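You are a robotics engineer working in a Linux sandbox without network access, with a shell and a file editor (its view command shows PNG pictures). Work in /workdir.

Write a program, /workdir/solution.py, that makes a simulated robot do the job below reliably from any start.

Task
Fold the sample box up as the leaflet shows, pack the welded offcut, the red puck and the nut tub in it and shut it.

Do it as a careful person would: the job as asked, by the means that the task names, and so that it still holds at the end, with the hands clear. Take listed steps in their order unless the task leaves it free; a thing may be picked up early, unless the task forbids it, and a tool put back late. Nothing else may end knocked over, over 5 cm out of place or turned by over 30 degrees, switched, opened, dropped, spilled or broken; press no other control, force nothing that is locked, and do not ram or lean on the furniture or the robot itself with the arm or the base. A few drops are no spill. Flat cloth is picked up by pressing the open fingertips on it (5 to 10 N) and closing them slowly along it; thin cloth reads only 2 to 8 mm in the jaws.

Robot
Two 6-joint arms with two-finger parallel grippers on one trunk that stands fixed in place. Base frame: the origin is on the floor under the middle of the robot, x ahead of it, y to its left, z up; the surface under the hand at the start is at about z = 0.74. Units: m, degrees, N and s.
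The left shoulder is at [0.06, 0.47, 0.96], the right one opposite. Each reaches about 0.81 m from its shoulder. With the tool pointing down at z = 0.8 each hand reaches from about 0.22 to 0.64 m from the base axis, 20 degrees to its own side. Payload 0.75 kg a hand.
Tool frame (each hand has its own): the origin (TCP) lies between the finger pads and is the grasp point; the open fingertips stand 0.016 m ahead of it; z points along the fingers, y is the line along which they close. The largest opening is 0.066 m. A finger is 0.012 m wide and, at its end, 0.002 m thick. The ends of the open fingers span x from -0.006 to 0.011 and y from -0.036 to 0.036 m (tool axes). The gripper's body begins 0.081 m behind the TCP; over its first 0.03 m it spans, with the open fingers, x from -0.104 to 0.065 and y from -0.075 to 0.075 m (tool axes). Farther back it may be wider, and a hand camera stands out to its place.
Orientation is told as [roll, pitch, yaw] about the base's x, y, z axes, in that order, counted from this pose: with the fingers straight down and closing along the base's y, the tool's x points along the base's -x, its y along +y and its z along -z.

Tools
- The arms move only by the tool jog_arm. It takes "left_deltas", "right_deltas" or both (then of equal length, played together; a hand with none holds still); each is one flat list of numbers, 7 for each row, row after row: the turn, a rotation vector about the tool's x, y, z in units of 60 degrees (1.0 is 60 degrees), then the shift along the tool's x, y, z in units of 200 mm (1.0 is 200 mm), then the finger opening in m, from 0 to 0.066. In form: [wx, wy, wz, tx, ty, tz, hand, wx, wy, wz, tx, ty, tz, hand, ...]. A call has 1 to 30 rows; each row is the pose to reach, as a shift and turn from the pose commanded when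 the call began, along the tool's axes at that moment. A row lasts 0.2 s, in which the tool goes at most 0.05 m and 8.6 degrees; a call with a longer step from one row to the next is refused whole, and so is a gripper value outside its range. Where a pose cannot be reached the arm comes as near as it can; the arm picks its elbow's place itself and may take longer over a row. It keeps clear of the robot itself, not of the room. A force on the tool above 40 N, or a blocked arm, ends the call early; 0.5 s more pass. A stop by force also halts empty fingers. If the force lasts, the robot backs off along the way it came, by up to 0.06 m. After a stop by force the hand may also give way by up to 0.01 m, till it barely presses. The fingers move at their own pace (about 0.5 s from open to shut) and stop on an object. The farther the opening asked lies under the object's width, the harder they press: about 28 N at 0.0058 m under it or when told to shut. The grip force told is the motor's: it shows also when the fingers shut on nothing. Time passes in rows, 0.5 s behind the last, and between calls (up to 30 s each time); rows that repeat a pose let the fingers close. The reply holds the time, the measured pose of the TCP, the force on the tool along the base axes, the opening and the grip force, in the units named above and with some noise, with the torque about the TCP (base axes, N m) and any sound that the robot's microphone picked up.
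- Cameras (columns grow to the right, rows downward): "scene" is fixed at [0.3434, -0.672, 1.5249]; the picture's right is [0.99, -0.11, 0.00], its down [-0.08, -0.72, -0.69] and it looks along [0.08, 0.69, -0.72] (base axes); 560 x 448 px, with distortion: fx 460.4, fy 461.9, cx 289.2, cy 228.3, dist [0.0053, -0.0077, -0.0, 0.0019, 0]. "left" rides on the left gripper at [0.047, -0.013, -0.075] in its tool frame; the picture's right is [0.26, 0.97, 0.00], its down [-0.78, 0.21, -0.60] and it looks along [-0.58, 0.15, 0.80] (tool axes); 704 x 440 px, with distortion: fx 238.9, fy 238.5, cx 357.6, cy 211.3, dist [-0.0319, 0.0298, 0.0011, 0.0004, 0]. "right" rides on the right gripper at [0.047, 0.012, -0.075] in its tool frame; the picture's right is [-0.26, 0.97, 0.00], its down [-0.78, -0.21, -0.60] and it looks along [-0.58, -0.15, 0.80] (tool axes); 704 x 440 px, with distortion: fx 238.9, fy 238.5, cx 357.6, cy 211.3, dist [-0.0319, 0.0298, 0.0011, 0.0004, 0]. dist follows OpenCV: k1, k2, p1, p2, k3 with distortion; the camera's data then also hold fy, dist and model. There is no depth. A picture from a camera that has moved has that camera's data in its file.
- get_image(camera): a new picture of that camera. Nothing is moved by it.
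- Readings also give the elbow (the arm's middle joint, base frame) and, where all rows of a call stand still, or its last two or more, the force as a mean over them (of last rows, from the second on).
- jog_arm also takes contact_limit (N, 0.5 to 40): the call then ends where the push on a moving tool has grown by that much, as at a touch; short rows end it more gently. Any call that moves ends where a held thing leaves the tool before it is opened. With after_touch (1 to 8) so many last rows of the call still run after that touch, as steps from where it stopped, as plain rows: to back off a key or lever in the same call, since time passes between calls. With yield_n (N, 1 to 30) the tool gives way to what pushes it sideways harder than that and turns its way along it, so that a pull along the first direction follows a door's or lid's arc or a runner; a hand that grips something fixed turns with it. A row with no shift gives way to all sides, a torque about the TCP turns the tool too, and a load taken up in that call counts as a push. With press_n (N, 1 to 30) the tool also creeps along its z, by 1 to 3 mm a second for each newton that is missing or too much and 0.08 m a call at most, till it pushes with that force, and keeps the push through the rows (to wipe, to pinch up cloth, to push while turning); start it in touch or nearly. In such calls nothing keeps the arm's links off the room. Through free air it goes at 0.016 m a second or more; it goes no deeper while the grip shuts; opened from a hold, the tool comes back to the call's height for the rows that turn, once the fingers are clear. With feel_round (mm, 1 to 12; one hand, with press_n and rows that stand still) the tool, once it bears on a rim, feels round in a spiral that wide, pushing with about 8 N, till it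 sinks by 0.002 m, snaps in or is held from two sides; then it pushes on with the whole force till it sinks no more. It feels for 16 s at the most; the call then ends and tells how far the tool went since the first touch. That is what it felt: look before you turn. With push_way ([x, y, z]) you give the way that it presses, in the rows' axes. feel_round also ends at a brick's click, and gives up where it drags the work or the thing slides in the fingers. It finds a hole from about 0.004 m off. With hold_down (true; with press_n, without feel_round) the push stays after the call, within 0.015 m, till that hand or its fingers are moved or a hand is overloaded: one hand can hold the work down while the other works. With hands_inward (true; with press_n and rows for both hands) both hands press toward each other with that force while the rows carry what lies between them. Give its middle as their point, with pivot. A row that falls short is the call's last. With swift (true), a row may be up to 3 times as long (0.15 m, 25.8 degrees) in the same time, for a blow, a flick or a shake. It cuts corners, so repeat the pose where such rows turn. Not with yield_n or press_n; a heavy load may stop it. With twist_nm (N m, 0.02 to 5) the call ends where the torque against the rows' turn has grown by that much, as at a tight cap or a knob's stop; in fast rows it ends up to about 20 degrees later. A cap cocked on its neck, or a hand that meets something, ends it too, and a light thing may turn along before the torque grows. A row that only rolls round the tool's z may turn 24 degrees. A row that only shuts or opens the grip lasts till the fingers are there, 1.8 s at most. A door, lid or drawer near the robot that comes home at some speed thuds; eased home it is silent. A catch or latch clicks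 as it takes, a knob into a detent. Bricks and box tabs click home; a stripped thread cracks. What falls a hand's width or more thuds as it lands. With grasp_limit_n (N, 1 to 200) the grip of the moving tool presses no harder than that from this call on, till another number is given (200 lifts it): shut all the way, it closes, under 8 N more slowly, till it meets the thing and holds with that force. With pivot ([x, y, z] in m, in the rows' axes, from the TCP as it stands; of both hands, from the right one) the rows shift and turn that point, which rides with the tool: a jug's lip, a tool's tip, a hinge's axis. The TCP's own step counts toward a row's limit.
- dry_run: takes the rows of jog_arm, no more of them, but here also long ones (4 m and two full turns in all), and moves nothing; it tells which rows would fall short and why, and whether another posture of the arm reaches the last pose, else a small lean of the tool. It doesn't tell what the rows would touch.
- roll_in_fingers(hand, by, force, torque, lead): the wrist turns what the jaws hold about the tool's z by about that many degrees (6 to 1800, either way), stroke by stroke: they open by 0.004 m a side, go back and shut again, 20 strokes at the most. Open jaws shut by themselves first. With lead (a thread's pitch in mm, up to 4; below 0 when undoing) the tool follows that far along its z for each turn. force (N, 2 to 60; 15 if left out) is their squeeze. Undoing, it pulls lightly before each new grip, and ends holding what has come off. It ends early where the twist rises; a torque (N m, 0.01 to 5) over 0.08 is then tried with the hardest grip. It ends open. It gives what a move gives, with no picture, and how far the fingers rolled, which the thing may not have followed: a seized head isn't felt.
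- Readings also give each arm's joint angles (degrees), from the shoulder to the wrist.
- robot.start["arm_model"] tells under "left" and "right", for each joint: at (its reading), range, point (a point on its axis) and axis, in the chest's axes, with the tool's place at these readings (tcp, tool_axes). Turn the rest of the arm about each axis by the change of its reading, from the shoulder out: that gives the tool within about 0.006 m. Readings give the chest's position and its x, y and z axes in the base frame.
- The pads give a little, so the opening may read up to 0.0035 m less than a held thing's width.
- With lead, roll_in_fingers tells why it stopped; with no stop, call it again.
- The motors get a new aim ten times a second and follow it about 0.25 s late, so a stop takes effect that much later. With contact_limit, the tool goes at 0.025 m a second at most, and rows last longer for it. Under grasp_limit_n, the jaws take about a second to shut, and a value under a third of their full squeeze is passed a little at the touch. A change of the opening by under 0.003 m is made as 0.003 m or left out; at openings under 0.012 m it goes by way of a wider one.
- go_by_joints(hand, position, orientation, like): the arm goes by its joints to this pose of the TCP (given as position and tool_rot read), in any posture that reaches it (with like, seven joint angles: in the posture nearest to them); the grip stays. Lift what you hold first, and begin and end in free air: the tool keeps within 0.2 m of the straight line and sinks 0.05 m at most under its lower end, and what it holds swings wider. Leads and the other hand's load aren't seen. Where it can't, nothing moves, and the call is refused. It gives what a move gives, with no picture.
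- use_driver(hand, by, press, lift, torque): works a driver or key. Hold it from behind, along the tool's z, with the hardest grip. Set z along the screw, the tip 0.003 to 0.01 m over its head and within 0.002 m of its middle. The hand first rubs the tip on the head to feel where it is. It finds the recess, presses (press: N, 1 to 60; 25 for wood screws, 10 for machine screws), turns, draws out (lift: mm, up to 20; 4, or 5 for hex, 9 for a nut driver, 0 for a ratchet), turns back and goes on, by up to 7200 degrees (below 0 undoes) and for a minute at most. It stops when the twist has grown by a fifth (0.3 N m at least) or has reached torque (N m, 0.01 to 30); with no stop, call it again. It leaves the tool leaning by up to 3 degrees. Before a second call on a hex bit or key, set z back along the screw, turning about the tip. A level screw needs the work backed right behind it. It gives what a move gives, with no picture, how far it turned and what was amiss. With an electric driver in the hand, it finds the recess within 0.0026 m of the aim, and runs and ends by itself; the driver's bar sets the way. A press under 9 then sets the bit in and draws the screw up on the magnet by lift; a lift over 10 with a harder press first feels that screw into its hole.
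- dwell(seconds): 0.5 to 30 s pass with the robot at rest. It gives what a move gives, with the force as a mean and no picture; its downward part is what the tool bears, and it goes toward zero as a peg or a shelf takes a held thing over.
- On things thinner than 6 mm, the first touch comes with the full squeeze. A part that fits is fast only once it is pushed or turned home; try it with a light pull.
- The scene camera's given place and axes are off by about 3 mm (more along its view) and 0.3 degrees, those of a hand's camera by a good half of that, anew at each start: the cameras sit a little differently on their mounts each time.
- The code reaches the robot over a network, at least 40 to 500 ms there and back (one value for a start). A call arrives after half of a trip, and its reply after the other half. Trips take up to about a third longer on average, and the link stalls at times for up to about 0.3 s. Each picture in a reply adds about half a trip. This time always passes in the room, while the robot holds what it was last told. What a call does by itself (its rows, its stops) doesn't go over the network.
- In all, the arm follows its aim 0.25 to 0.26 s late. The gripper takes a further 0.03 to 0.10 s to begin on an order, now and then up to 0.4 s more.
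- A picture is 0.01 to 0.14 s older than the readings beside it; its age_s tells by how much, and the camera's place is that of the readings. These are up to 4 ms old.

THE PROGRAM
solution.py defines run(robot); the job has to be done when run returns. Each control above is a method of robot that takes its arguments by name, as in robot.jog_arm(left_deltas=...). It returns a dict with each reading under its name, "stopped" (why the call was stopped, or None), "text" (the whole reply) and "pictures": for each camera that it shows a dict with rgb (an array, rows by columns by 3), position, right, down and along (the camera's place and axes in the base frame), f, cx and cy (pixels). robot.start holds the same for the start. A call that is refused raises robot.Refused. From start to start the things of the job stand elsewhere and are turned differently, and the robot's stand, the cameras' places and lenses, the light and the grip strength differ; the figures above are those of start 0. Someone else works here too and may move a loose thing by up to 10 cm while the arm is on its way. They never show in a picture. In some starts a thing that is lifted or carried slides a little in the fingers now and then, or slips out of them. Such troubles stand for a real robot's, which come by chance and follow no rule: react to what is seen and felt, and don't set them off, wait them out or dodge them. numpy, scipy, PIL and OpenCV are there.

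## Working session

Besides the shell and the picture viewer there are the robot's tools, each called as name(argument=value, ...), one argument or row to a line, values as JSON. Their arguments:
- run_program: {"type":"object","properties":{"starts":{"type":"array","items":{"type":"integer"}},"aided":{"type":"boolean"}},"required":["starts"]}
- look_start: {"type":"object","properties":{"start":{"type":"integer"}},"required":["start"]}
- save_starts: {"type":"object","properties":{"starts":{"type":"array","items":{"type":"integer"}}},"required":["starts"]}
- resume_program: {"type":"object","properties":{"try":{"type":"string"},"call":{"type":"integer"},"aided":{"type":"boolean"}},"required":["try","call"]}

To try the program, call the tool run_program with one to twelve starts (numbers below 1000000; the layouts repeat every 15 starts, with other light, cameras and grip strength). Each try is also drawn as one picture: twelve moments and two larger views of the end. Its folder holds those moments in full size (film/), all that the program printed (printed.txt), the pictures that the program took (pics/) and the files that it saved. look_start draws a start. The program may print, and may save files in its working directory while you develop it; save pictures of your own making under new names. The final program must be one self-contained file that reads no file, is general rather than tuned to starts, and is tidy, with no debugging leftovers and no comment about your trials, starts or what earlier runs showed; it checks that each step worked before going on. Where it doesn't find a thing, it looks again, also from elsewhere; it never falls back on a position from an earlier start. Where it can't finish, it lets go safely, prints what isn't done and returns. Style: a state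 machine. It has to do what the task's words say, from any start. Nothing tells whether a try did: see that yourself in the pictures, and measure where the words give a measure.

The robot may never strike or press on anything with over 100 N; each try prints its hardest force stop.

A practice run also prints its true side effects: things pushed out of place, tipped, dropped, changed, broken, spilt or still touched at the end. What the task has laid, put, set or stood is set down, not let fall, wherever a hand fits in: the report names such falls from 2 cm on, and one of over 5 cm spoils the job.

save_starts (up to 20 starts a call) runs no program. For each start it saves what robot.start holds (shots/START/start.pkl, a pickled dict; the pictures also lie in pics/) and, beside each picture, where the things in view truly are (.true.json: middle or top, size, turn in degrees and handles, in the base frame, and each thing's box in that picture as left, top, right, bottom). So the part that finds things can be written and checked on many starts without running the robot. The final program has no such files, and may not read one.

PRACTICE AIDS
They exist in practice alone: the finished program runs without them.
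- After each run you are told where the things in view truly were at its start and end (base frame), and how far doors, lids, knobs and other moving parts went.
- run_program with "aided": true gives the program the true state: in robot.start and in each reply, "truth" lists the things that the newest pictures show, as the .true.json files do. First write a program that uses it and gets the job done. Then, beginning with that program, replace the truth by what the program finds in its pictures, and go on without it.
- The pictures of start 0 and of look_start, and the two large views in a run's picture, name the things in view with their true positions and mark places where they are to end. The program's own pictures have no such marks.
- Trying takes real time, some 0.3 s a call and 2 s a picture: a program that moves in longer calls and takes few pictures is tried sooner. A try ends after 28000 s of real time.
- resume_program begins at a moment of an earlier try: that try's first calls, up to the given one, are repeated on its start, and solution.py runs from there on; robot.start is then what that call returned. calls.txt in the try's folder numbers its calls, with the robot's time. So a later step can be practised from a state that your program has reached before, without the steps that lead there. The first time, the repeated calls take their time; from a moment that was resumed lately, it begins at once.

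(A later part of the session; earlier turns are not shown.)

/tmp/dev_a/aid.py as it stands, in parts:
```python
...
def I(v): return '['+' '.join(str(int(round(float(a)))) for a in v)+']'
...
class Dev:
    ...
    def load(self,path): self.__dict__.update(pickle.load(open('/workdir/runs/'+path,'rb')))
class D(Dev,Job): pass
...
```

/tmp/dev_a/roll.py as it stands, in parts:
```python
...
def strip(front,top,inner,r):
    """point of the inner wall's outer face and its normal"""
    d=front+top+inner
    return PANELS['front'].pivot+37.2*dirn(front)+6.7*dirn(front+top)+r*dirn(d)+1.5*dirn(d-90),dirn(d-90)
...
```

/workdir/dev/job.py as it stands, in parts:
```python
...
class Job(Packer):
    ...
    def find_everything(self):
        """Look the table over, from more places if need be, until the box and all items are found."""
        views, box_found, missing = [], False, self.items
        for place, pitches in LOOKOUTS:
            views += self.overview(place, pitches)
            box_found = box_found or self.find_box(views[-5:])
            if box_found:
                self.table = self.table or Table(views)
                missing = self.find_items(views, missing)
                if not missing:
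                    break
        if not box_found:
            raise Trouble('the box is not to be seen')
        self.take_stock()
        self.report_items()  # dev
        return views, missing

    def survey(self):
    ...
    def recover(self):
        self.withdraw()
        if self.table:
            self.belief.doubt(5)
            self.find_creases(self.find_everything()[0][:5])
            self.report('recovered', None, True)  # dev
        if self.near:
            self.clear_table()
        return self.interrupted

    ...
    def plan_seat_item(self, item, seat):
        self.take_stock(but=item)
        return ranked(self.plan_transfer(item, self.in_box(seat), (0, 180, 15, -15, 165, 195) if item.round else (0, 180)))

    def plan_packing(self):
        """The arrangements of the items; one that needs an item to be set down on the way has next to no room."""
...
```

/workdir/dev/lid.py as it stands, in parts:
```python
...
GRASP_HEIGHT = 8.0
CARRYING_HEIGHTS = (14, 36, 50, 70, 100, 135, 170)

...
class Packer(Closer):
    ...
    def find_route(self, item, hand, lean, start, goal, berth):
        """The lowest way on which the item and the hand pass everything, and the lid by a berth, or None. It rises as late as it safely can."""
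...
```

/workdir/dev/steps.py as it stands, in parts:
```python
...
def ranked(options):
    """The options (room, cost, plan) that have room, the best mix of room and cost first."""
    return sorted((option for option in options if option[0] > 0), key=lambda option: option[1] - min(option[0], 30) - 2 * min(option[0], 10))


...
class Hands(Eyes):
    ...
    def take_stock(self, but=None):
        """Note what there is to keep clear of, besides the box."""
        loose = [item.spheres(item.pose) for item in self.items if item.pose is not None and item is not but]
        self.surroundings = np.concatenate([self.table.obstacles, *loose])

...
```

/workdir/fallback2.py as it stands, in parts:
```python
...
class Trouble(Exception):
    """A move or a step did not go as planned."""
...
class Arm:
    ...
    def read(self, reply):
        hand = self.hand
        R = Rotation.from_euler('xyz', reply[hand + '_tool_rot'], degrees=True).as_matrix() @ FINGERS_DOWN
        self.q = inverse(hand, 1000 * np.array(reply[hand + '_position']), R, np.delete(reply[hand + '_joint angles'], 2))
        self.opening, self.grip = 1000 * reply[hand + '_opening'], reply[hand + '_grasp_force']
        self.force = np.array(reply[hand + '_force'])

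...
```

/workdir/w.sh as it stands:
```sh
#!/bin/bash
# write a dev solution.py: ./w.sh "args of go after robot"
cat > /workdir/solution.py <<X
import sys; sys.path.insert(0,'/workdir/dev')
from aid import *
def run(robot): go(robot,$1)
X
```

```bash
cd /workdir/dev; python3 - <<'X'
def sub(f,a,b):
    s=open(f).read(); assert s.count(a)==1,(f,a,s.count(a)); open(f,'w').write(s.replace(a,b))
sub('job.py','''            raise Trouble('the box is not to be seen')
        self.take_stock()
''','''            raise Trouble('the box is not to be seen')
        for item in missing:
            item.pose = None
        self.take_stock()
''')
sub('job.py','''        return views, missing
''','''        return views
''')
sub('job.py',"self.find_everything()[0][:5]","self.find_everything()[:5]")
X
grep -n "find_everything" *.py | grep -v _v[0-9]
f() { timeout 570 python3 mock.py $@ 2>&1 | grep -oE "route heights.*|Not done.*|folded, packed|Error.*|Trace.*|^[a-z_]+: .*" | python3 -c "
import sys
for l in sys.stdin:
    if l.startswith('route'): h=eval(l[14:l.index(']')+1]); print(f'{h.count(14)}/{len(h)}@{max(h)}',end=' ')
    else: print(l.strip()[:100])"; }
f 0 1 2 3 > /tmp/a.txt & f 5 9 11 13 > /tmp/b.txt; wait; cat /tmp/a.txt /tmp/b.txt
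```

```text
job.py:54:    def find_everything(self):
job.py:74:        self.find_everything()
job.py:84:            self.find_creases(self.find_everything()[:5])
mock.py:42:    def find_everything(self):
7/7@14 6/22@50 10/24@50 9/15@50 folded, packed
10/10@14 21/21@14 4/11@50 2/10@50 12/23@50 folded, packed
5/5@14 3/23@50 8/22@50 10/16@50 folded, packed
8/15@70 7/17@70 5/22@50 folded, packed
5/5@14 6/12@50 11/17@70 8/22@50 folded, packed
6/6@14 4/20@50 14/28@50 10/16@50 folded, packed
6/6@14 8/24@50 11/25@50 9/15@50 folded, packed
5/5@14 8/14@70 7/13@70 9/23@50 folded, packed
```

```bash
cd /workdir/dev; grep -h "== pack" ../runs/084_start93/printed.txt ../runs/085_start103/printed.txt; cat > t103.py <<'X'
from aid import *
import glob,sys
for k in sys.argv[1:]:
    n=int(re.search(r'== pack n=(\d+)',open(f'/workdir/runs/085_start{k}/printed.txt').read())[1])
    b=D.__new__(D); b.load(f'085_start{k}/state_{n:03d}.pkl'); b.robot=None
    seats=ranked(b.plan_packing())[0][2]
    for item,seat in zip(b.items,seats):
        opts=b.plan_seat_item(item,seat)
        out=[]
        for room,cost,plan in opts[:8]:
            out.append(f'{plan[1][0]}{plan[2]} r{room:.0f} c{cost:.0f}:'+'/'.join(str(round(r[-1][2]-740)) if r else '-' for berth in (14,8,3) for r in [b.find_route(item,*plan[1:],berth)]))
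        print(k,item.name,I(seat),' '.join(out))
        item.pose,item.seat=None,seat
X
python3 t103.py 103 104 | cut -c1-260
```

```text
== pack n=565 t=1259 cpu=77
103 welded offcut [43 -8 3 0] r-10 r13 c3:70/70/70 r10 r12 c3:70/70/70 r20 r14 c6:70/70/70 r0 r8 c0:70/70/70 r-10 r13 c9:-/-/- r0 r7 c0:70/70/70 r-20 r9 c7:70/70/70 r-20 r9 c11:-/-/-
103 red puck [-46 -7 3 0] r0 r17 c0:70/70/70 r0 r17 c0:70/70/70 r0 r17 c1:70/70/70 r0 r17 c1:70/70/70 r0 r17 c2:70/70/70 r0 r17 c2:70/70/70 r0 r17 c2:70/70/70 r-10 r19 c4:70/70/70
103 nut tub [-6 23 3 0] l-20 r26 c7:50/50/50 l20 r25 c7:50/50/50 l-20 r26 c8:50/50/50 l20 r25 c8:50/50/50 l30 r28 c11:50/50/50 l30 r28 c12:50/50/50 l20 r25 c9:50/50/50 l30 r28 c12:70/50/50
104 welded offcut [43 -8 3 0] r-10 r13 c5:70/70/70 r10 r13 c5:70/70/70 r20 r15 c8:70/70/70 r0 r9 c2:70/70/70 r10 r13 c9:70/70/70 r0 r8 c2:70/70/70 r-20 r9 c8:70/70/70 r0 r8 c5:70/70/70
104 red puck [-46 -7 3 0] r0 r18 c0:50/50/50 r0 r17 c0:50/50/50 r0 r18 c1:50/50/50 r0 r18 c1:50/50/50 r0 r17 c1:50/50/50 r0 r17 c1:50/50/50 r-10 r19 c3:50/50/50 r10 r19 c3:50/50/50
104 nut tub [-6 23 3 0] l-20 r26 c7:50/50/50 l20 r25 c7:50/50/50 l-20 r26 c8:50/50/50 l20 r25 c8:50/50/50 l30 r28 c11:50/50/50 l30 r28 c12:50/50/50 l20 r25 c9:50/50/50 l30 r26 c11:50/50/50
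```

```bash
cd /workdir/dev; sed -i 's/CARRYING_HEIGHTS = (14, 36, 50, 70, 100, 135, 170)/CARRYING_HEIGHTS = (14, 36, 50, 55, 70, 100, 135, 170)/' lid.py; python3 t103.py 103 | cut -c1-130; cd ..; ./w.sh "most=6"
```

```text
103 welded offcut [43 -8 3 0] r-10 r13 c3:55/55/55 r10 r12 c3:55/55/55 r20 r14 c6:55/55/55 r0 r8 c0:55/55/55 r-10 r13 c9:-/-/- r0 
103 red puck [-46 -7 3 0] r0 r17 c0:55/55/55 r0 r17 c0:55/55/55 r0 r17 c1:55/55/55 r0 r17 c1:55/55/55 r0 r17 c2:55/55/55 r0 r17 c2
103 nut tub [-6 23 3 0] l-20 r26 c7:50/50/50 l20 r25 c7:50/50/50 l-20 r26 c8:50/50/50 l20 r25 c8:50/50/50 l30 r28 c11:50/50/50 l30
```

run_program(
  starts=[99,105,108,109,110,111,112,113,114,115,116,117],
  aided=true,
)

```text
start 99: the program ran to its end; ended at 1255 s after 686 calls; force stops 1, the hardest at 40 N; side effects: none; picture: runs/086_start99/film.png
truly, at the start (base frame, m): sample box middle [0.453, 0.092, 0.741], turned -162.0 degrees; welded offcut middle [0.422, -0.229, 0.751], turned -126.0 degrees; sample box inside top [0.454, 0.091, 0.743], turned -162.0 degrees; red puck middle [0.487, -0.407, 0.75], turned -43.0 degrees; nut tub middle [0.321, 0.301, 0.753], turned 2.0 degrees; sample box front wall middle [0.429, 0.166, 0.741], turned to -0.0 degrees (shut 90.0, open 0.0); sample box wall top middle [0.422, 0.187, 0.741], turned to -0.0 degrees (shut 90.0, open 0.0); sample box right front ear middle [0.331, 0.135, 0.741], turned to -0.0 degrees (shut 90.0, open 0.0); sample box inner wall middle [0.415, 0.208, 0.741], turned to 0.0 degrees (shut 90.0, open 0.0); sample box right side middle [0.356, 0.06, 0.741], turned to 0.0 degrees (shut 90.0, open 0.0); sample box left front ear middle [0.526, 0.199, 0.741], turned to 0.0 degrees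 (shut 90.0, open 0.0); sample box back wall middle [0.478, 0.019, 0.741], turned to -0.0 degrees (shut 90.0, open 0.0); sample box right back ear middle [0.38, -0.013, 0.741], turned to 0.0 degrees (shut 90.0, open 0.0); sample box left side middle [0.551, 0.125, 0.741], turned to 0.0 degrees (shut 90.0, open 0.0); sample box left back ear middle [0.574, 0.051, 0.741], turned to 0.0 degrees (shut 90.0, open 0.0); sample box lid middle [0.5, -0.05, 0.741], turned to -0.0 degrees (shut 90.0, open 0.0)
truly, at the end (base frame, m): sample box inside top [0.415, 0.015, 0.743], turned -158.0 degrees; sample box wall top middle [0.393, 0.069, 0.779], turned to 81.2 degrees (shut 90.0, open 0.0); sample box front wall middle [0.392, 0.072, 0.76], turned to 89.2 degrees (shut 90.0, open 0.0); sample box inner wall middle [0.395, 0.065, 0.761], turned to 97.6 degrees (shut 90.0, open 0.0); sample box lid flap middle [0.396, 0.061, 0.759], turned to 83.1 degrees (shut 90.0, open 0.0); sample box back wall middle [0.436, -0.039, 0.76], turned to 86.6 degrees (shut 90.0, open 0.0); sample box right lid wing middle [0.342, -0.018, 0.762], turned to 90.7 degrees (shut 90.0, open 0.0); sample box right side middle [0.336, -0.014, 0.76], turned to 89.6 degrees (shut 90.0, open 0.0); sample box lid middle [0.417, 0.01, 0.776], turned to 96.1 degrees (shut 90.0, open 0.0); sample box left side middle [0.492, 0.048, 0.76], turned to 89.6 degrees (shut 90.0, open 0.0)
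truly, parts that move: sample box front wall turns from 90 (shut) to 0 (open) degrees: -0 at the start, -0 to 91.6 on the way, 89.2 at the end; sample box wall top turns from 90 (shut) to 0 (open) degrees: -0 at the start, -0.4 to 98.4 on the way, 81.2 at the end; sample box right front ear turns from 90 (shut) to 0 (open) degrees: -0 at the start, -51.6 to 148.6 on the way, 89.4 at the end; sample box inner wall turns from 90 (shut) to 0 (open) degrees: 0 at the start, -0.6 to 109 on the way, 97.6 at the end; sample box right side turns from 90 (shut) to 0 (open) degrees: 0 at the start, -0.7 to 143.3 on the way, 89.6 at the end; sample box left front ear turns from 90 (shut) to 0 (open) degrees: 0 at the start, -2.3 to 159.4 on the way, 89.5 at the end; sample box back wall turns from 90 (shut) to 0 (open) degrees: -0 at the start, -9.2 to 90.9 on the way, 86.6 at the end; sample box right back ear turns from 90 (shut) to 0 (open) degrees: 0 at the start, -19.1 to 172 on the way, 89.2 at the end

start 105: the program ran to its end; ended at 1408 s after 726 calls; force stops 0; side effects: none; picture: runs/086_start105/film.png
truly, at the start (base frame, m): sample box middle [0.497, 0.087, 0.741], turned 167.0 degrees; welded offcut middle [0.389, -0.325, 0.751], turned -49.0 degrees; sample box inside top [0.497, 0.086, 0.743], turned 167.0 degrees; red puck middle [0.405, -0.226, 0.75], turned 108.0 degrees; nut tub middle [0.389, 0.312, 0.753], turned -104.0 degrees; sample box right front ear middle [0.415, 0.186, 0.741], turned to -0.0 degrees (shut 90.0, open 0.0); sample box right side middle [0.397, 0.11, 0.741], turned to 0.0 degrees (shut 90.0, open 0.0); sample box right lid wing middle [0.374, -0.041, 0.741], turned to 0.0 degrees (shut 90.0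, open 0.0); sample box front wall middle [0.514, 0.163, 0.741], turned to -0.0 degrees (shut 90.0, open 0.0); sample box lid flap middle [0.45, -0.126, 0.741], turned to 0.0 degrees (shut 90.0, open 0.0); sample box wall top middle [0.519, 0.185, 0.741], turned to -0.0 degrees (shut 90.0, open 0.0); sample box inner wall middle [0.524, 0.206, 0.741], turned to 0.0 degrees (shut 90.0, open 0.0); sample box right back ear middle [0.381, 0.035, 0.741], turned to 0.0 degrees (shut 90.0, open 0.0); sample box lid middle [0.465, -0.059, 0.741], turned to -0.0 degrees (shut 90.0, open 0.0); sample box back wall middle [0.481, 0.012, 0.741], turned to -0.0 degrees (shut 90.0, open 0.0); sample box left lid wing middle [0.555, -0.082, 0.741], turned to 0.0 degrees (shut 90.0, open 0.0)
truly, at the end (base frame, m): sample box inside top [0.41, 0.019, 0.743], turned -158.0 degrees; sample box wall top middle [0.388, 0.073, 0.779], turned to 81.7 degrees (shut 90.0, open 0.0); sample box front wall middle [0.386, 0.076, 0.76], turned to 89.3 degrees (shut 90.0, open 0.0); sample box inner wall middle [0.389, 0.069, 0.761], turned to 97.4 degrees (shut 90.0, open 0.0); sample box lid flap middle [0.391, 0.065, 0.759], turned to 82.3 degrees (shut 90.0, open 0.0); sample box back wall middle [0.432, -0.035, 0.76], turned to 86.3 degrees (shut 90.0, open 0.0); sample box right lid wing middle [0.338, -0.015, 0.762], turned to 90.3 degrees (shut 90.0, open 0.0); sample box right side middle [0.331, -0.011, 0.76], turned to 89.7 degrees (shut 90.0, open 0.0); sample box lid middle [0.412, 0.014, 0.776], turned to 96.5 degrees (shut 90.0, open 0.0); sample box left side middle [0.487, 0.053, 0.76], turned to 89.7 degrees (shut 90.0, open 0.0)
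truly, parts that move: sample box right front ear turns from 90 (shut) to 0 (open) degrees: -0 at the start, -50.7 to 150 on the way, 89.5 at the end; sample box right side turns from 90 (shut) to 0 (open) degrees: 0 at the start, -1.2 to 138.3 on the way, 89.7 at the end; sample box right lid wing turns from 90 (shut) to 0 (open) degrees: 0 at the start, 0 to 172 on the way, 90.3 at the end; sample box front wall turns from 90 (shut) to 0 (open) degrees: -0 at the start, -0 to 91 on the way, 89.3 at the end; sample box lid flap turns from 90 (shut) to 0 (open) degrees: 0 at the start, 0 to 94.4 on the way, 82.3 at the end; sample box wall top turns from 90 (shut) to 0 (open) degrees: -0 at the start, -1.4 to 98.4 on the way, 81.7 at the end; sample box inner wall turns from 90 (shut) to 0 (open) degrees: 0 at the start, -1.3 to 108.9 on the way, 97.4 at the end; sample box right back ear turns from 90 (shut) to 0 (open) degrees: 0 at the start, -8 to 172 on the way, 89.2 at the end

start 108: the program ran to its end; ended at 1268 s after 654 calls; force stops 0; side effects: none; picture: runs/086_start108/film.png
truly, at the start (base frame, m): sample box middle [0.378, -0.015, 0.741], turned -14.0 degrees; welded offcut middle [0.29, -0.258, 0.751], turned -110.0 degrees; sample box inside top [0.378, -0.014, 0.743], turned -14.0 degrees; red puck middle [0.565, -0.258, 0.75], turned 38.0 degrees; nut tub middle [0.324, 0.311, 0.753], turned -18.0 degrees; sample box inner wall middle [0.349, -0.133, 0.741], turned to 0.0 degrees (shut 90.0, open 0.0); sample box wall top middle [0.354, -0.112, 0.741], turned to -0.0 degrees (shut 90.0, open 0.0); sample box front wall middle [0.359, -0.091, 0.741], turned to -0.0 degrees (shut 90.0, open 0.0); sample box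 right front ear middle [0.458, -0.116, 0.741], turned to -0.0 degrees (shut 90.0, open 0.0); sample box left back ear middle [0.297, 0.084, 0.741], turned to 0.0 degrees (shut 90.0, open 0.0); sample box left front ear middle [0.26, -0.067, 0.741], turned to 0.0 degrees (shut 90.0, open 0.0); sample box left side middle [0.278, 0.009, 0.741], turned to 0.0 degrees (shut 90.0, open 0.0); sample box right side middle [0.477, -0.04, 0.741], turned to 0.0 degrees (shut 90.0, open 0.0); sample box left lid wing middle [0.324, 0.155, 0.741], turned to 0.0 degrees (shut 90.0, open 0.0); sample box back wall middle [0.396, 0.06, 0.741], turned to -0.0 degrees (shut 90.0, open 0.0); sample box lid middle [0.414, 0.131, 0.741], turned to -0.0 degrees (shut 90.0, open 0.0)
truly, at the end (base frame, m): sample box inside top [0.41, -0.015, 0.743], turned -22.0 degrees; sample box wall top middle [0.388, -0.068, 0.779], turned to 81.8 degrees (shut 90.0, open 0.0); sample box front wall middle [0.387, -0.071, 0.76], turned to 89.3 degrees (shut 90.0, open 0.0); sample box inner wall middle [0.389, -0.065, 0.761], turned to 97.3 degrees (shut 90.0, open 0.0); sample box lid flap middle [0.391, -0.06, 0.759], turned to 82.4 degrees (shut 90.0, open 0.0); sample box left back ear middle [0.372, 0.059, 0.76], turned to 89.3 degrees (shut 90.0, open 0.0); sample box back wall middle [0.432, 0.04, 0.76], turned to 86.4 degrees (shut 90.0, open 0.0); sample box left lid wing middle [0.338, 0.019, 0.762], turned to 90.7 degrees (shut 90.0, open 0.0); sample box lid middle [0.412, -0.009, 0.776], turned to 96.4 degrees (shut 90.0, open 0.0); sample box left side middle [0.331, 0.016, 0.76], turned to 90.2 degrees (shut 90.0, open 0.0); sample box right side middle [0.487, -0.048, 0.76],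 turned to 89.7 degrees (shut 90.0, open 0.0)
truly, parts that move: sample box inner wall turns from 90 (shut) to 0 (open) degrees: 0 at the start, -0.9 to 108.8 on the way, 97.3 at the end; sample box wall top turns from 90 (shut) to 0 (open) degrees: -0 at the start, -1 to 98.2 on the way, 81.8 at the end; sample box front wall turns from 90 (shut) to 0 (open) degrees: -0 at the start, -0 to 91.1 on the way, 89.3 at the end; sample box right front ear turns from 90 (shut) to 0 (open) degrees: -0 at the start, -0 to 153.9 on the way, 89.5 at the end; sample box left back ear turns from 90 (shut) to 0 (open) degrees: 0 at the start, -14 to 172 on the way, 89.3 at the end; sample box left front ear turns from 90 (shut) to 0 (open) degrees: 0 at the start, -47.1 to 153 on the way, 89.5 at the end; sample box left side turns from 90 (shut) to 0 (open) degrees: 0 at the start, -2.1 to 141.1 on the way, 90.2 at the end; sample box right side turns from 90 (shut) to 0 (open) degrees: 0 at the start, 0 to 122.8 on the way, 89.7 at the end

start 109: the program ran to its end; ended at 1271 s after 678 calls; force stops 0; side effects: none; picture: runs/086_start109/film.png
truly, at the start (base frame, m): sample box middle [0.493, 0.04, 0.741], turned 152.0 degrees; welded offcut middle [0.383, -0.331, 0.751], turned -176.0 degrees; sample box inside top [0.492, 0.039, 0.743], turned 152.0 degrees; red puck middle [0.606, -0.334, 0.75], turned 150.0 degrees; nut tub middle [0.399, 0.272, 0.753], turned -37.0 degrees; sample box right back ear middle [0.366, 0.021, 0.741], turned to 0.0 degrees (shut 90.0, open 0.0); sample box right side middle [0.402, 0.089, 0.741], turned to 0.0 degrees (shut 90.0, open 0.0); sample box right front ear middle [0.44, 0.158, 0.741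], turned to 0.0 degrees (shut 90.0, open 0.0); sample box right lid wing middle [0.339, -0.05, 0.741], turned to 0.0 degrees (shut 90.0, open 0.0); sample box lid flap middle [0.389, -0.152, 0.741], turned to 0.0 degrees (shut 90.0, open 0.0); sample box back wall middle [0.456, -0.028, 0.741], turned to -0.0 degrees (shut 90.0, open 0.0); sample box lid middle [0.421, -0.092, 0.741], turned to -0.0 degrees (shut 90.0, open 0.0); sample box front wall middle [0.53, 0.109, 0.741], turned to -0.0 degrees (shut 90.0, open 0.0); sample box wall top middle [0.54, 0.128, 0.741], turned to -0.0 degrees (shut 90.0, open 0.0); sample box left lid wing middle [0.502, -0.138, 0.741], turned to 0.0 degrees (shut 90.0, open 0.0); sample box inner wall middle [0.55, 0.147, 0.741], turned to 0.0 degrees (shut 90.0, open 0.0)
truly, at the end (base frame, m): sample box middle [0.416, 0.016, 0.741], turned -158.0 degrees; sample box inside top [0.417, 0.015, 0.743], turned -158.0 degrees; sample box wall top middle [0.395, 0.068, 0.779], turned to 81.9 degrees (shut 90.0, open 0.0); sample box front wall middle [0.394, 0.071, 0.76], turned to 89.2 degrees (shut 90.0, open 0.0); sample box inner wall middle [0.397, 0.065, 0.761], turned to 96.9 degrees (shut 90.0, open 0.0); sample box lid flap middle [0.398, 0.06, 0.758], turned to 81.9 degrees (shut 90.0, open 0.0); sample box back wall middle [0.438, -0.04, 0.76], turned to 86.3 degrees (shut 90.0, open 0.0); sample box right lid wing middle [0.344, -0.019, 0.762], turned to 90.0 degrees (shut 90.0, open 0.0); sample box right side middle [0.338, -0.015, 0.76], turned to 89.9 degrees (shut 90.0, open 0.0); sample box lid middle [0.419, 0.009, 0.775], turned to 97.1 degrees (shut 90.0, open 0.0); sample box left side middle [0.494, 0.047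, 0.76], turned to 89.9 degrees (shut 90.0, open 0.0); sample box left lid wing middle [0.492, 0.04, 0.762], turned to 90.8 degrees (shut 90.0, open 0.0)
truly, parts that move: sample box right back ear turns from 90 (shut) to 0 (open) degrees: 0 at the start, -8.9 to 172 on the way, 89.5 at the end; sample box right side turns from 90 (shut) to 0 (open) degrees: 0 at the start, -0.9 to 138.7 on the way, 89.9 at the end; sample box right front ear turns from 90 (shut) to 0 (open) degrees: 0 at the start, -44.4 to 148.9 on the way, 89.5 at the end; sample box right lid wing turns from 90 (shut) to 0 (open) degrees: 0 at the start, 0 to 172 on the way, 90 at the end; sample box lid flap turns from 90 (shut) to 0 (open) degrees: 0 at the start, 0 to 96.8 on the way, 81.9 at the end; sample box back wall turns from 90 (shut) to 0 (open) degrees: -0 at the start, -9.4 to 90.9 on the way, 86.3 at the end; sample box lid turns from 90 (shut) to 0 (open) degrees: -0 at the start, -3.7 to 97.1 on the way, 97.1 at the end; sample box front wall turns from 90 (shut) to 0 (open) degrees: -0 at the start, -0 to 91.2 on the way, 89.2 at the end

start 110: the program ran to its end; ended at 1384 s after 676 calls; force stops 2, the hardest at 40 N; side effects: none; picture: runs/086_start110/film.png
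truly, at the start (base frame, m): sample box middle [0.44, 0.095, 0.741], turned -36.0 degrees; welded offcut middle [0.389, -0.218, 0.751], turned -52.0 degrees; sample box inside top [0.441, 0.096, 0.743], turned -36.0 degrees; red puck middle [0.356, -0.322, 0.75], turned -164.0 degrees; nut tub middle [0.381, 0.308, 0.753], turned 149.0 degrees; sample box left front ear middle [0.311, 0.092, 0.741], turned to 0.0 degrees (shut 90.0, open 0.0); sample box left side middle [0.357, 0.155, 0.741], turned to 0.0 degrees (shut 90.0, open 0.0); sample box front wall middle [0.394, 0.032, 0.741], turned to -0.0 degrees (shut 90.0, open 0.0); sample box wall top middle [0.381, 0.014, 0.741], turned to -0.0 degrees (shut 90.0, open 0.0); sample box inner wall middle [0.369, -0.003, 0.741], turned to 0.0 degrees (shut 90.0, open 0.0); sample box left back ear middle [0.402, 0.217, 0.741], turned to 0.0 degrees (shut 90.0, open 0.0); sample box back wall middle [0.486, 0.158, 0.741], turned to -0.0 degrees (shut 90.0, open 0.0); sample box left lid wing middle [0.455, 0.273, 0.741], turned to 0.0 degrees (shut 90.0, open 0.0); sample box right front ear middle [0.477, -0.029, 0.741], turned to -0.0 degrees (shut 90.0, open 0.0); sample box right side middle [0.523, 0.035, 0.741], turned to 0.0 degrees (shut 90.0, open 0.0); sample box lid middle [0.528, 0.217, 0.741], turned to -0.0 degrees (shut 90.0, open 0.0)
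truly, at the end (base frame, m): sample box middle [0.412, -0.02, 0.741], turned -21.0 degrees; sample box inside top [0.413, -0.019, 0.743], turned -21.0 degrees; sample box wall top middle [0.392, -0.073, 0.779], turned to 82.6 degrees (shut 90.0, open 0.0); sample box front wall middle [0.391, -0.076, 0.76], turned to 89.2 degrees (shut 90.0, open 0.0); sample box inner wall middle [0.393, -0.069, 0.761], turned to 96.3 degrees (shut 90.0, open 0.0); sample box lid flap middle [0.395, -0.065, 0.758], turned to 81.8 degrees (shut 90.0, open 0.0); sample box left back ear middle [0.374, 0.055, 0.76], turned to 89.2 degrees (shut 90.0, open 0.0); sample box back wall middle [0.434, 0.036, 0.76], turned to 86.4 degrees (shut 90.0, open 0.0); sample box lid middle [0.415, -0.014, 0.775], turned to 97.1 degrees (shut 90.0, open 0.0); sample box left lid wing middle [0.34, 0.014, 0.762], turned to 90.1 degrees (shut 90.0, open 0.0); sample box right side middle [0.491, -0.051, 0.76], turned to 89.9 degrees (shut 90.0, open 0.0); sample box left side middle [0.334, 0.01, 0.76], turned to 90.0 degrees (shut 90.0, open 0.0)
truly, parts that move: sample box left front ear turns from 90 (shut) to 0 (open) degrees: 0 at the start, -45.2 to 148.7 on the way, 89.5 at the end; sample box left side turns from 90 (shut) to 0 (open) degrees: 0 at the start, -1.1 to 136.8 on the way, 90 at the end; sample box front wall turns from 90 (shut) to 0 (open) degrees: -0 at the start, -0 to 91.7 on the way, 89.2 at the end; sample box wall top turns from 90 (shut) to 0 (open) degrees: -0 at the start, -0.7 to 98.5 on the way, 82.6 at the end; sample box inner wall turns from 90 (shut) to 0 (open) degrees: 0 at the start, -0.6 to 108.9 on the way, 96.3 at the end; sample box left back ear turns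 from 90 (shut) to 0 (open) degrees: 0 at the start, -5 to 172 on the way, 89.2 at the end; sample box back wall turns from 90 (shut) to 0 (open) degrees: -0 at the start, -9.5 to 90.9 on the way, 86.4 at the end; sample box left lid wing turns from 90 (shut) to 0 (open) degrees: 0 at the start, 0 to 172 on the way, 90.1 at the end

start 111: the program ran to its end; ended at 1255 s after 637 calls; force stops 0; side effects: none; picture: runs/086_start111/film.png
truly, at the start (base frame, m): sample box middle [0.429, -0.058, 0.741], turned 32.0 degrees; welded offcut middle [0.474, -0.252, 0.751], turned -65.0 degrees; sample box inside top [0.428, -0.057, 0.743], turned 32.0 degrees; red puck middle [0.51, -0.323, 0.75], turned 6.0 degrees; nut tub middle [0.406, 0.322, 0.753], turned -2.0 degrees; sample box lid middle [0.35, 0.069, 0.741], turned to -0.0 degrees (shut 90.0, open 0.0); sample box lid flap middle [0.314, 0.127, 0.741], turned to 0.0 degrees (shut 90.0, open 0.0); sample box back wall middle [0.388, 0.008, 0.741], turned to -0.0 degrees (shut 90.0, open 0.0); sample box right lid wing middle [0.427, 0.12, 0.741], turned to 0.0 degrees (shut 90.0, open 0.0); sample box left lid wing middle [0.27, 0.022, 0.741], turned to 0.0 degrees (shut 90.0, open 0.0); sample box right back ear middle [0.475, 0.061, 0.741], turned to 0.0 degrees (shut 90.0, open 0.0); sample box left back ear middle [0.302, -0.047, 0.741], turned to 0.0 degrees (shut 90.0, open 0.0); sample box right side middle [0.516, -0.004, 0.741], turned to 0.0 degrees (shut 90.0, open 0.0); sample box left side middle [0.342, -0.113, 0.741], turned to 0.0 degrees (shut 90.0, open 0.0); sample box left front ear middle [0.384, -0.179, 0.741], turned to 0.0 degrees (shut 90.0, open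 0.0); sample box front wall middle [0.471, -0.124, 0.741], turned to -0.0 degrees (shut 90.0, open 0.0)
truly, at the end (base frame, m): sample box inside top [0.412, -0.018, 0.743], turned -23.0 degrees; sample box wall top middle [0.39, -0.071, 0.779], turned to 83.3 degrees (shut 90.0, open 0.0); sample box front wall middle [0.389, -0.074, 0.76], turned to 89.2 degrees (shut 90.0, open 0.0); sample box inner wall middle [0.391, -0.068, 0.761], turned to 95.5 degrees (shut 90.0, open 0.0); sample box lid flap middle [0.393, -0.063, 0.759], turned to 82.5 degrees (shut 90.0, open 0.0); sample box left back ear middle [0.375, 0.056, 0.76], turned to 89.2 degrees (shut 90.0, open 0.0); sample box left lid wing middle [0.34, 0.016, 0.762], turned to 88.8 degrees (shut 90.0, open 0.0); sample box back wall middle [0.435, 0.036, 0.76], turned to 86.3 degrees (shut 90.0, open 0.0); sample box left side middle [0.334, 0.013, 0.76], turned to 89.9 degrees (shut 90.0, open 0.0); sample box lid middle [0.414, -0.013, 0.776], turned to 96.5 degrees (shut 90.0, open 0.0); sample box right side middle [0.489, -0.052, 0.76], turned to 89.7 degrees (shut 90.0, open 0.0)
truly, parts that move: sample box lid turns from 90 (shut) to 0 (open) degrees: -0 at the start, -3.2 to 96.5 on the way, 96.5 at the end; sample box lid flap turns from 90 (shut) to 0 (open) degrees: 0 at the start, 0 to 103.7 on the way, 82.5 at the end; sample box back wall turns from 90 (shut) to 0 (open) degrees: -0 at the start, -8.4 to 90.9 on the way, 86.3 at the end; sample box right lid wing turns from 90 (shut) to 0 (open) degrees: 0 at the start, 0 to 172 on the way, 91.5 at the end; sample box left lid wing turns from 90 (shut) to 0 (open) degrees: 0 at the start, 0 to 172 on the way, 88.8 at the end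; sample box right back ear turns from 90 (shut) to 0 (open) degrees: 0 at the start, -1.5 to 172 on the way, 90.1 at the end; sample box left back ear turns from 90 (shut) to 0 (open) degrees: 0 at the start, -14 to 172 on the way, 89.2 at the end; sample box right side turns from 90 (shut) to 0 (open) degrees: 0 at the start, 0 to 135 on the way, 89.7 at the end

start 112: the program ran to its end; ended at 1271 s after 696 calls; force stops 0; side effects: none; picture: runs/086_start112/film.png
truly, at the start (base frame, m): sample box middle [0.46, 0.015, 0.741], turned -164.0 degrees; welded offcut middle [0.392, -0.385, 0.751], turned 136.0 degrees; sample box inside top [0.461, 0.013, 0.743], turned -164.0 degrees; red puck middle [0.39, -0.243, 0.75], turned 54.0 degrees; nut tub middle [0.341, 0.311, 0.753], turned 23.0 degrees; sample box right lid wing middle [0.412, -0.157, 0.741], turned to 0.0 degrees (shut 90.0, open 0.0); sample box right back ear middle [0.383, -0.087, 0.741], turned to 0.0 degrees (shut 90.0, open 0.0); sample box lid flap middle [0.519, -0.195, 0.741], turned to 0.0 degrees (shut 90.0, open 0.0); sample box lid middle [0.501, -0.13, 0.741], turned to -0.0 degrees (shut 90.0, open 0.0); sample box right side middle [0.361, -0.013, 0.741], turned to 0.0 degrees (shut 90.0, open 0.0); sample box back wall middle [0.481, -0.06, 0.741], turned to -0.0 degrees (shut 90.0, open 0.0); sample box right front ear middle [0.34, 0.063, 0.741], turned to 0.0 degrees (shut 90.0, open 0.0); sample box left lid wing middle [0.591, -0.107, 0.741], turned to 0.0 degrees (shut 90.0, open 0.0); sample box wall top middle [0.433, 0.111, 0.741], turned to -0.0 degrees (shut 90.0, open 0.0); sample box inner wall middle [0.427, 0.132, 0.741], turned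 to 0.0 degrees (shut 90.0, open 0.0); sample box front wall middle [0.439, 0.09, 0.741], turned to -0.0 degrees (shut 90.0, open 0.0)
truly, at the end (base frame, m): sample box inside top [0.412, 0.017, 0.743], turned -158.0 degrees; sample box wall top middle [0.39, 0.071, 0.779], turned to 83.6 degrees (shut 90.0, open 0.0); sample box front wall middle [0.389, 0.074, 0.76], turned to 89.2 degrees (shut 90.0, open 0.0); sample box inner wall middle [0.391, 0.067, 0.761], turned to 95.3 degrees (shut 90.0, open 0.0); sample box lid flap middle [0.393, 0.063, 0.759], turned to 82.5 degrees (shut 90.0, open 0.0); sample box back wall middle [0.434, -0.037, 0.76], turned to 86.3 degrees (shut 90.0, open 0.0); sample box right lid wing middle [0.339, -0.016, 0.762], turned to 90.0 degrees (shut 90.0, open 0.0); sample box right side middle [0.333, -0.013, 0.76], turned to 89.7 degrees (shut 90.0, open 0.0); sample box lid middle [0.414, 0.012, 0.776], turned to 96.5 degrees (shut 90.0, open 0.0); sample box left side middle [0.489, 0.051, 0.76], turned to 89.7 degrees (shut 90.0, open 0.0); sample box left lid wing middle [0.486, 0.043, 0.762], turned to 91.4 degrees (shut 90.0, open 0.0)
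truly, parts that move: sample box right lid wing turns from 90 (shut) to 0 (open) degrees: 0 at the start, 0 to 172 on the way, 90 at the end; sample box right back ear turns from 90 (shut) to 0 (open) degrees: 0 at the start, -6.6 to 172 on the way, 89.2 at the end; sample box lid flap turns from 90 (shut) to 0 (open) degrees: 0 at the start, 0 to 94 on the way, 82.5 at the end; sample box lid turns from 90 (shut) to 0 (open) degrees: -0 at the start, -3.2 to 96.5 on the way, 96.5 at the end; sample box right side turns from 90 (shut) to 0 (open) degrees: 0 at the start, -0.4 to 137.6 on the way, 89.7 at the end; sample box back wall turns from 90 (shut) to 0 (open) degrees: -0 at the start, -8.4 to 90.9 on the way, 86.3 at the end; sample box right front ear turns from 90 (shut) to 0 (open) degrees: 0 at the start, -54.8 to 145.6 on the way, 89.4 at the end; sample box left lid wing turns from 90 (shut) to 0 (open) degrees: 0 at the start, 0 to 172 on the way, 91.4 at the end

start 113: the program ran to its end; ended at 1487 s after 741 calls; force stops 0; side effects: none; picture: runs/086_start113/film.png
truly, at the start (base frame, m): sample box middle [0.421, -0.052, 0.741], turned -138.0 degrees; welded offcut middle [0.294, -0.25, 0.751], turned 89.0 degrees; sample box inside top [0.422, -0.053, 0.743], turned -138.0 degrees; red puck middle [0.301, -0.36, 0.75], turned -86.0 degrees; nut tub middle [0.37, 0.282, 0.753], turned 61.0 degrees; sample box inner wall middle [0.34, 0.038, 0.741], turned to 0.0 degrees (shut 90.0, open 0.0); sample box wall top middle [0.354, 0.022, 0.741], turned to -0.0 degrees (shut 90.0, open 0.0); sample box front wall middle [0.369, 0.006, 0.741], turned to -0.0 degrees (shut 90.0, open 0.0); sample box left front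 ear middle [0.445, 0.075, 0.741], turned to 0.0 degrees (shut 90.0, open 0.0); sample box right front ear middle [0.293, -0.062, 0.741], turned to -0.0 degrees (shut 90.0, open 0.0); sample box left side middle [0.497, 0.017, 0.741], turned to 0.0 degrees (shut 90.0, open 0.0); sample box right side middle [0.345, -0.12, 0.741], turned to 0.0 degrees (shut 90.0, open 0.0); sample box back wall middle [0.473, -0.109, 0.741], turned to -0.0 degrees (shut 90.0, open 0.0); sample box left back ear middle [0.549, -0.04, 0.741], turned to 0.0 degrees (shut 90.0, open 0.0); sample box right back ear middle [0.397, -0.177, 0.741], turned to 0.0 degrees (shut 90.0, open 0.0); sample box right lid wing middle [0.455, -0.227, 0.741], turned to 0.0 degrees (shut 90.0, open 0.0)
truly, at the end (base frame, m): sample box inside top [0.414, 0.014, 0.743], turned -159.0 degrees; sample box wall top middle [0.393, 0.068, 0.779], turned to 82.3 degrees (shut 90.0, open 0.0); sample box front wall middle [0.392, 0.071, 0.76], turned to 89.2 degrees (shut 90.0, open 0.0); sample box inner wall middle [0.395, 0.064, 0.761], turned to 96.5 degrees (shut 90.0, open 0.0); sample box right back ear middle [0.376, -0.06, 0.76], turned to 89.2 degrees (shut 90.0, open 0.0); sample box lid flap middle [0.396, 0.06, 0.759], turned to 82.7 degrees (shut 90.0, open 0.0); sample box back wall middle [0.436, -0.041, 0.76], turned to 86.4 degrees (shut 90.0, open 0.0); sample box right lid wing middle [0.342, -0.019, 0.762], turned to 89.2 degrees (shut 90.0, open 0.0); sample box right side middle [0.336, -0.015, 0.76], turned to 89.6 degrees (shut 90.0, open 0.0); sample box lid middle [0.417, 0.009, 0.776], turned to 96.4 degrees (shut 90.0, open 0.0); sample box left side middle [0.492, 0.046, 0.76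], turned to 89.7 degrees (shut 90.0, open 0.0)
truly, parts that move: sample box inner wall turns from 90 (shut) to 0 (open) degrees: 0 at the start, -0.7 to 109 on the way, 96.5 at the end; sample box wall top turns from 90 (shut) to 0 (open) degrees: -0 at the start, -0.9 to 98.5 on the way, 82.3 at the end; sample box front wall turns from 90 (shut) to 0 (open) degrees: -0 at the start, -0 to 91.5 on the way, 89.2 at the end; sample box left front ear turns from 90 (shut) to 0 (open) degrees: 0 at the start, -2.9 to 156.7 on the way, 89.5 at the end; sample box right front ear turns from 90 (shut) to 0 (open) degrees: -0 at the start, -50.8 to 148.2 on the way, 89.5 at the end; sample box left side turns from 90 (shut) to 0 (open) degrees: 0 at the start, 0 to 135.8 on the way, 89.7 at the end; sample box right side turns from 90 (shut) to 0 (open) degrees: 0 at the start, -0.8 to 138.2 on the way, 89.6 at the end; sample box back wall turns from 90 (shut) to 0 (open) degrees: -0 at the start, -9.1 to 90.9 on the way, 86.4 at the end

start 114: the program ran to its end; ended at 1200 s after 684 calls; force stops 0; side effects: none; picture: runs/086_start114/film.png
truly, at the start (base frame, m): sample box middle [0.453, 0.092, 0.741], turned -162.0 degrees; welded offcut middle [0.422, -0.229, 0.751], turned -126.0 degrees; sample box inside top [0.454, 0.091, 0.743], turned -162.0 degrees; red puck middle [0.487, -0.407, 0.75], turned -43.0 degrees; nut tub middle [0.321, 0.301, 0.753], turned 2.0 degrees; sample box front wall middle [0.429, 0.166, 0.741], turned to -0.0 degrees (shut 90.0, open 0.0); sample box wall top middle [0.422, 0.187, 0.741], turned to -0.0 degrees (shut 90.0, open 0.0); sample box right front ear middle [0.331, 0.135, 0.741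], turned to -0.0 degrees (shut 90.0, open 0.0); sample box inner wall middle [0.415, 0.208, 0.741], turned to 0.0 degrees (shut 90.0, open 0.0); sample box right side middle [0.356, 0.06, 0.741], turned to 0.0 degrees (shut 90.0, open 0.0); sample box left front ear middle [0.526, 0.199, 0.741], turned to 0.0 degrees (shut 90.0, open 0.0); sample box back wall middle [0.478, 0.019, 0.741], turned to -0.0 degrees (shut 90.0, open 0.0); sample box right back ear middle [0.38, -0.013, 0.741], turned to 0.0 degrees (shut 90.0, open 0.0); sample box left side middle [0.551, 0.125, 0.741], turned to 0.0 degrees (shut 90.0, open 0.0); sample box left back ear middle [0.574, 0.051, 0.741], turned to 0.0 degrees (shut 90.0, open 0.0); sample box lid middle [0.5, -0.05, 0.741], turned to -0.0 degrees (shut 90.0, open 0.0)
truly, at the end (base frame, m): sample box inside top [0.412, 0.015, 0.743], turned -158.0 degrees; sample box wall top middle [0.39, 0.069, 0.779], turned to 82.4 degrees (shut 90.0, open 0.0); sample box front wall middle [0.389, 0.072, 0.76], turned to 89.2 degrees (shut 90.0, open 0.0); sample box inner wall middle [0.391, 0.065, 0.761], turned to 96.4 degrees (shut 90.0, open 0.0); sample box lid flap middle [0.393, 0.061, 0.758], turned to 82.0 degrees (shut 90.0, open 0.0); sample box back wall middle [0.434, -0.039, 0.76], turned to 86.4 degrees (shut 90.0, open 0.0); sample box right lid wing middle [0.34, -0.019, 0.762], turned to 89.2 degrees (shut 90.0, open 0.0); sample box right side middle [0.334, -0.015, 0.76], turned to 89.9 degrees (shut 90.0, open 0.0); sample box lid middle [0.414, 0.01, 0.775], turned to 97.1 degrees (shut 90.0, open 0.0); sample box left side middle [0.489, 0.049, 0.76], turned to 89.9 degrees (shut 90.0, open 0.0)
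truly, parts that move: sample box front wall turns from 90 (shut) to 0 (open) degrees: -0 at the start, -0 to 91.3 on the way, 89.2 at the end; sample box wall top turns from 90 (shut) to 0 (open) degrees: -0 at the start, -0.6 to 98.7 on the way, 82.4 at the end; sample box right front ear turns from 90 (shut) to 0 (open) degrees: -0 at the start, -38.8 to 149.9 on the way, 89.5 at the end; sample box inner wall turns from 90 (shut) to 0 (open) degrees: 0 at the start, -0.8 to 109.8 on the way, 96.4 at the end; sample box right side turns from 90 (shut) to 0 (open) degrees: 0 at the start, -0.4 to 141.6 on the way, 89.9 at the end; sample box left front ear turns from 90 (shut) to 0 (open) degrees: 0 at the start, -2.3 to 155.5 on the way, 89.5 at the end; sample box back wall turns from 90 (shut) to 0 (open) degrees: -0 at the start, -8.3 to 90.9 on the way, 86.4 at the end; sample box right back ear turns from 90 (shut) to 0 (open) degrees: 0 at the start, -14.9 to 172 on the way, 89.2 at the end

start 115: the program ran to its end; ended at 1258 s after 663 calls; force stops 0; side effects: none; picture: runs/086_start115/film.png
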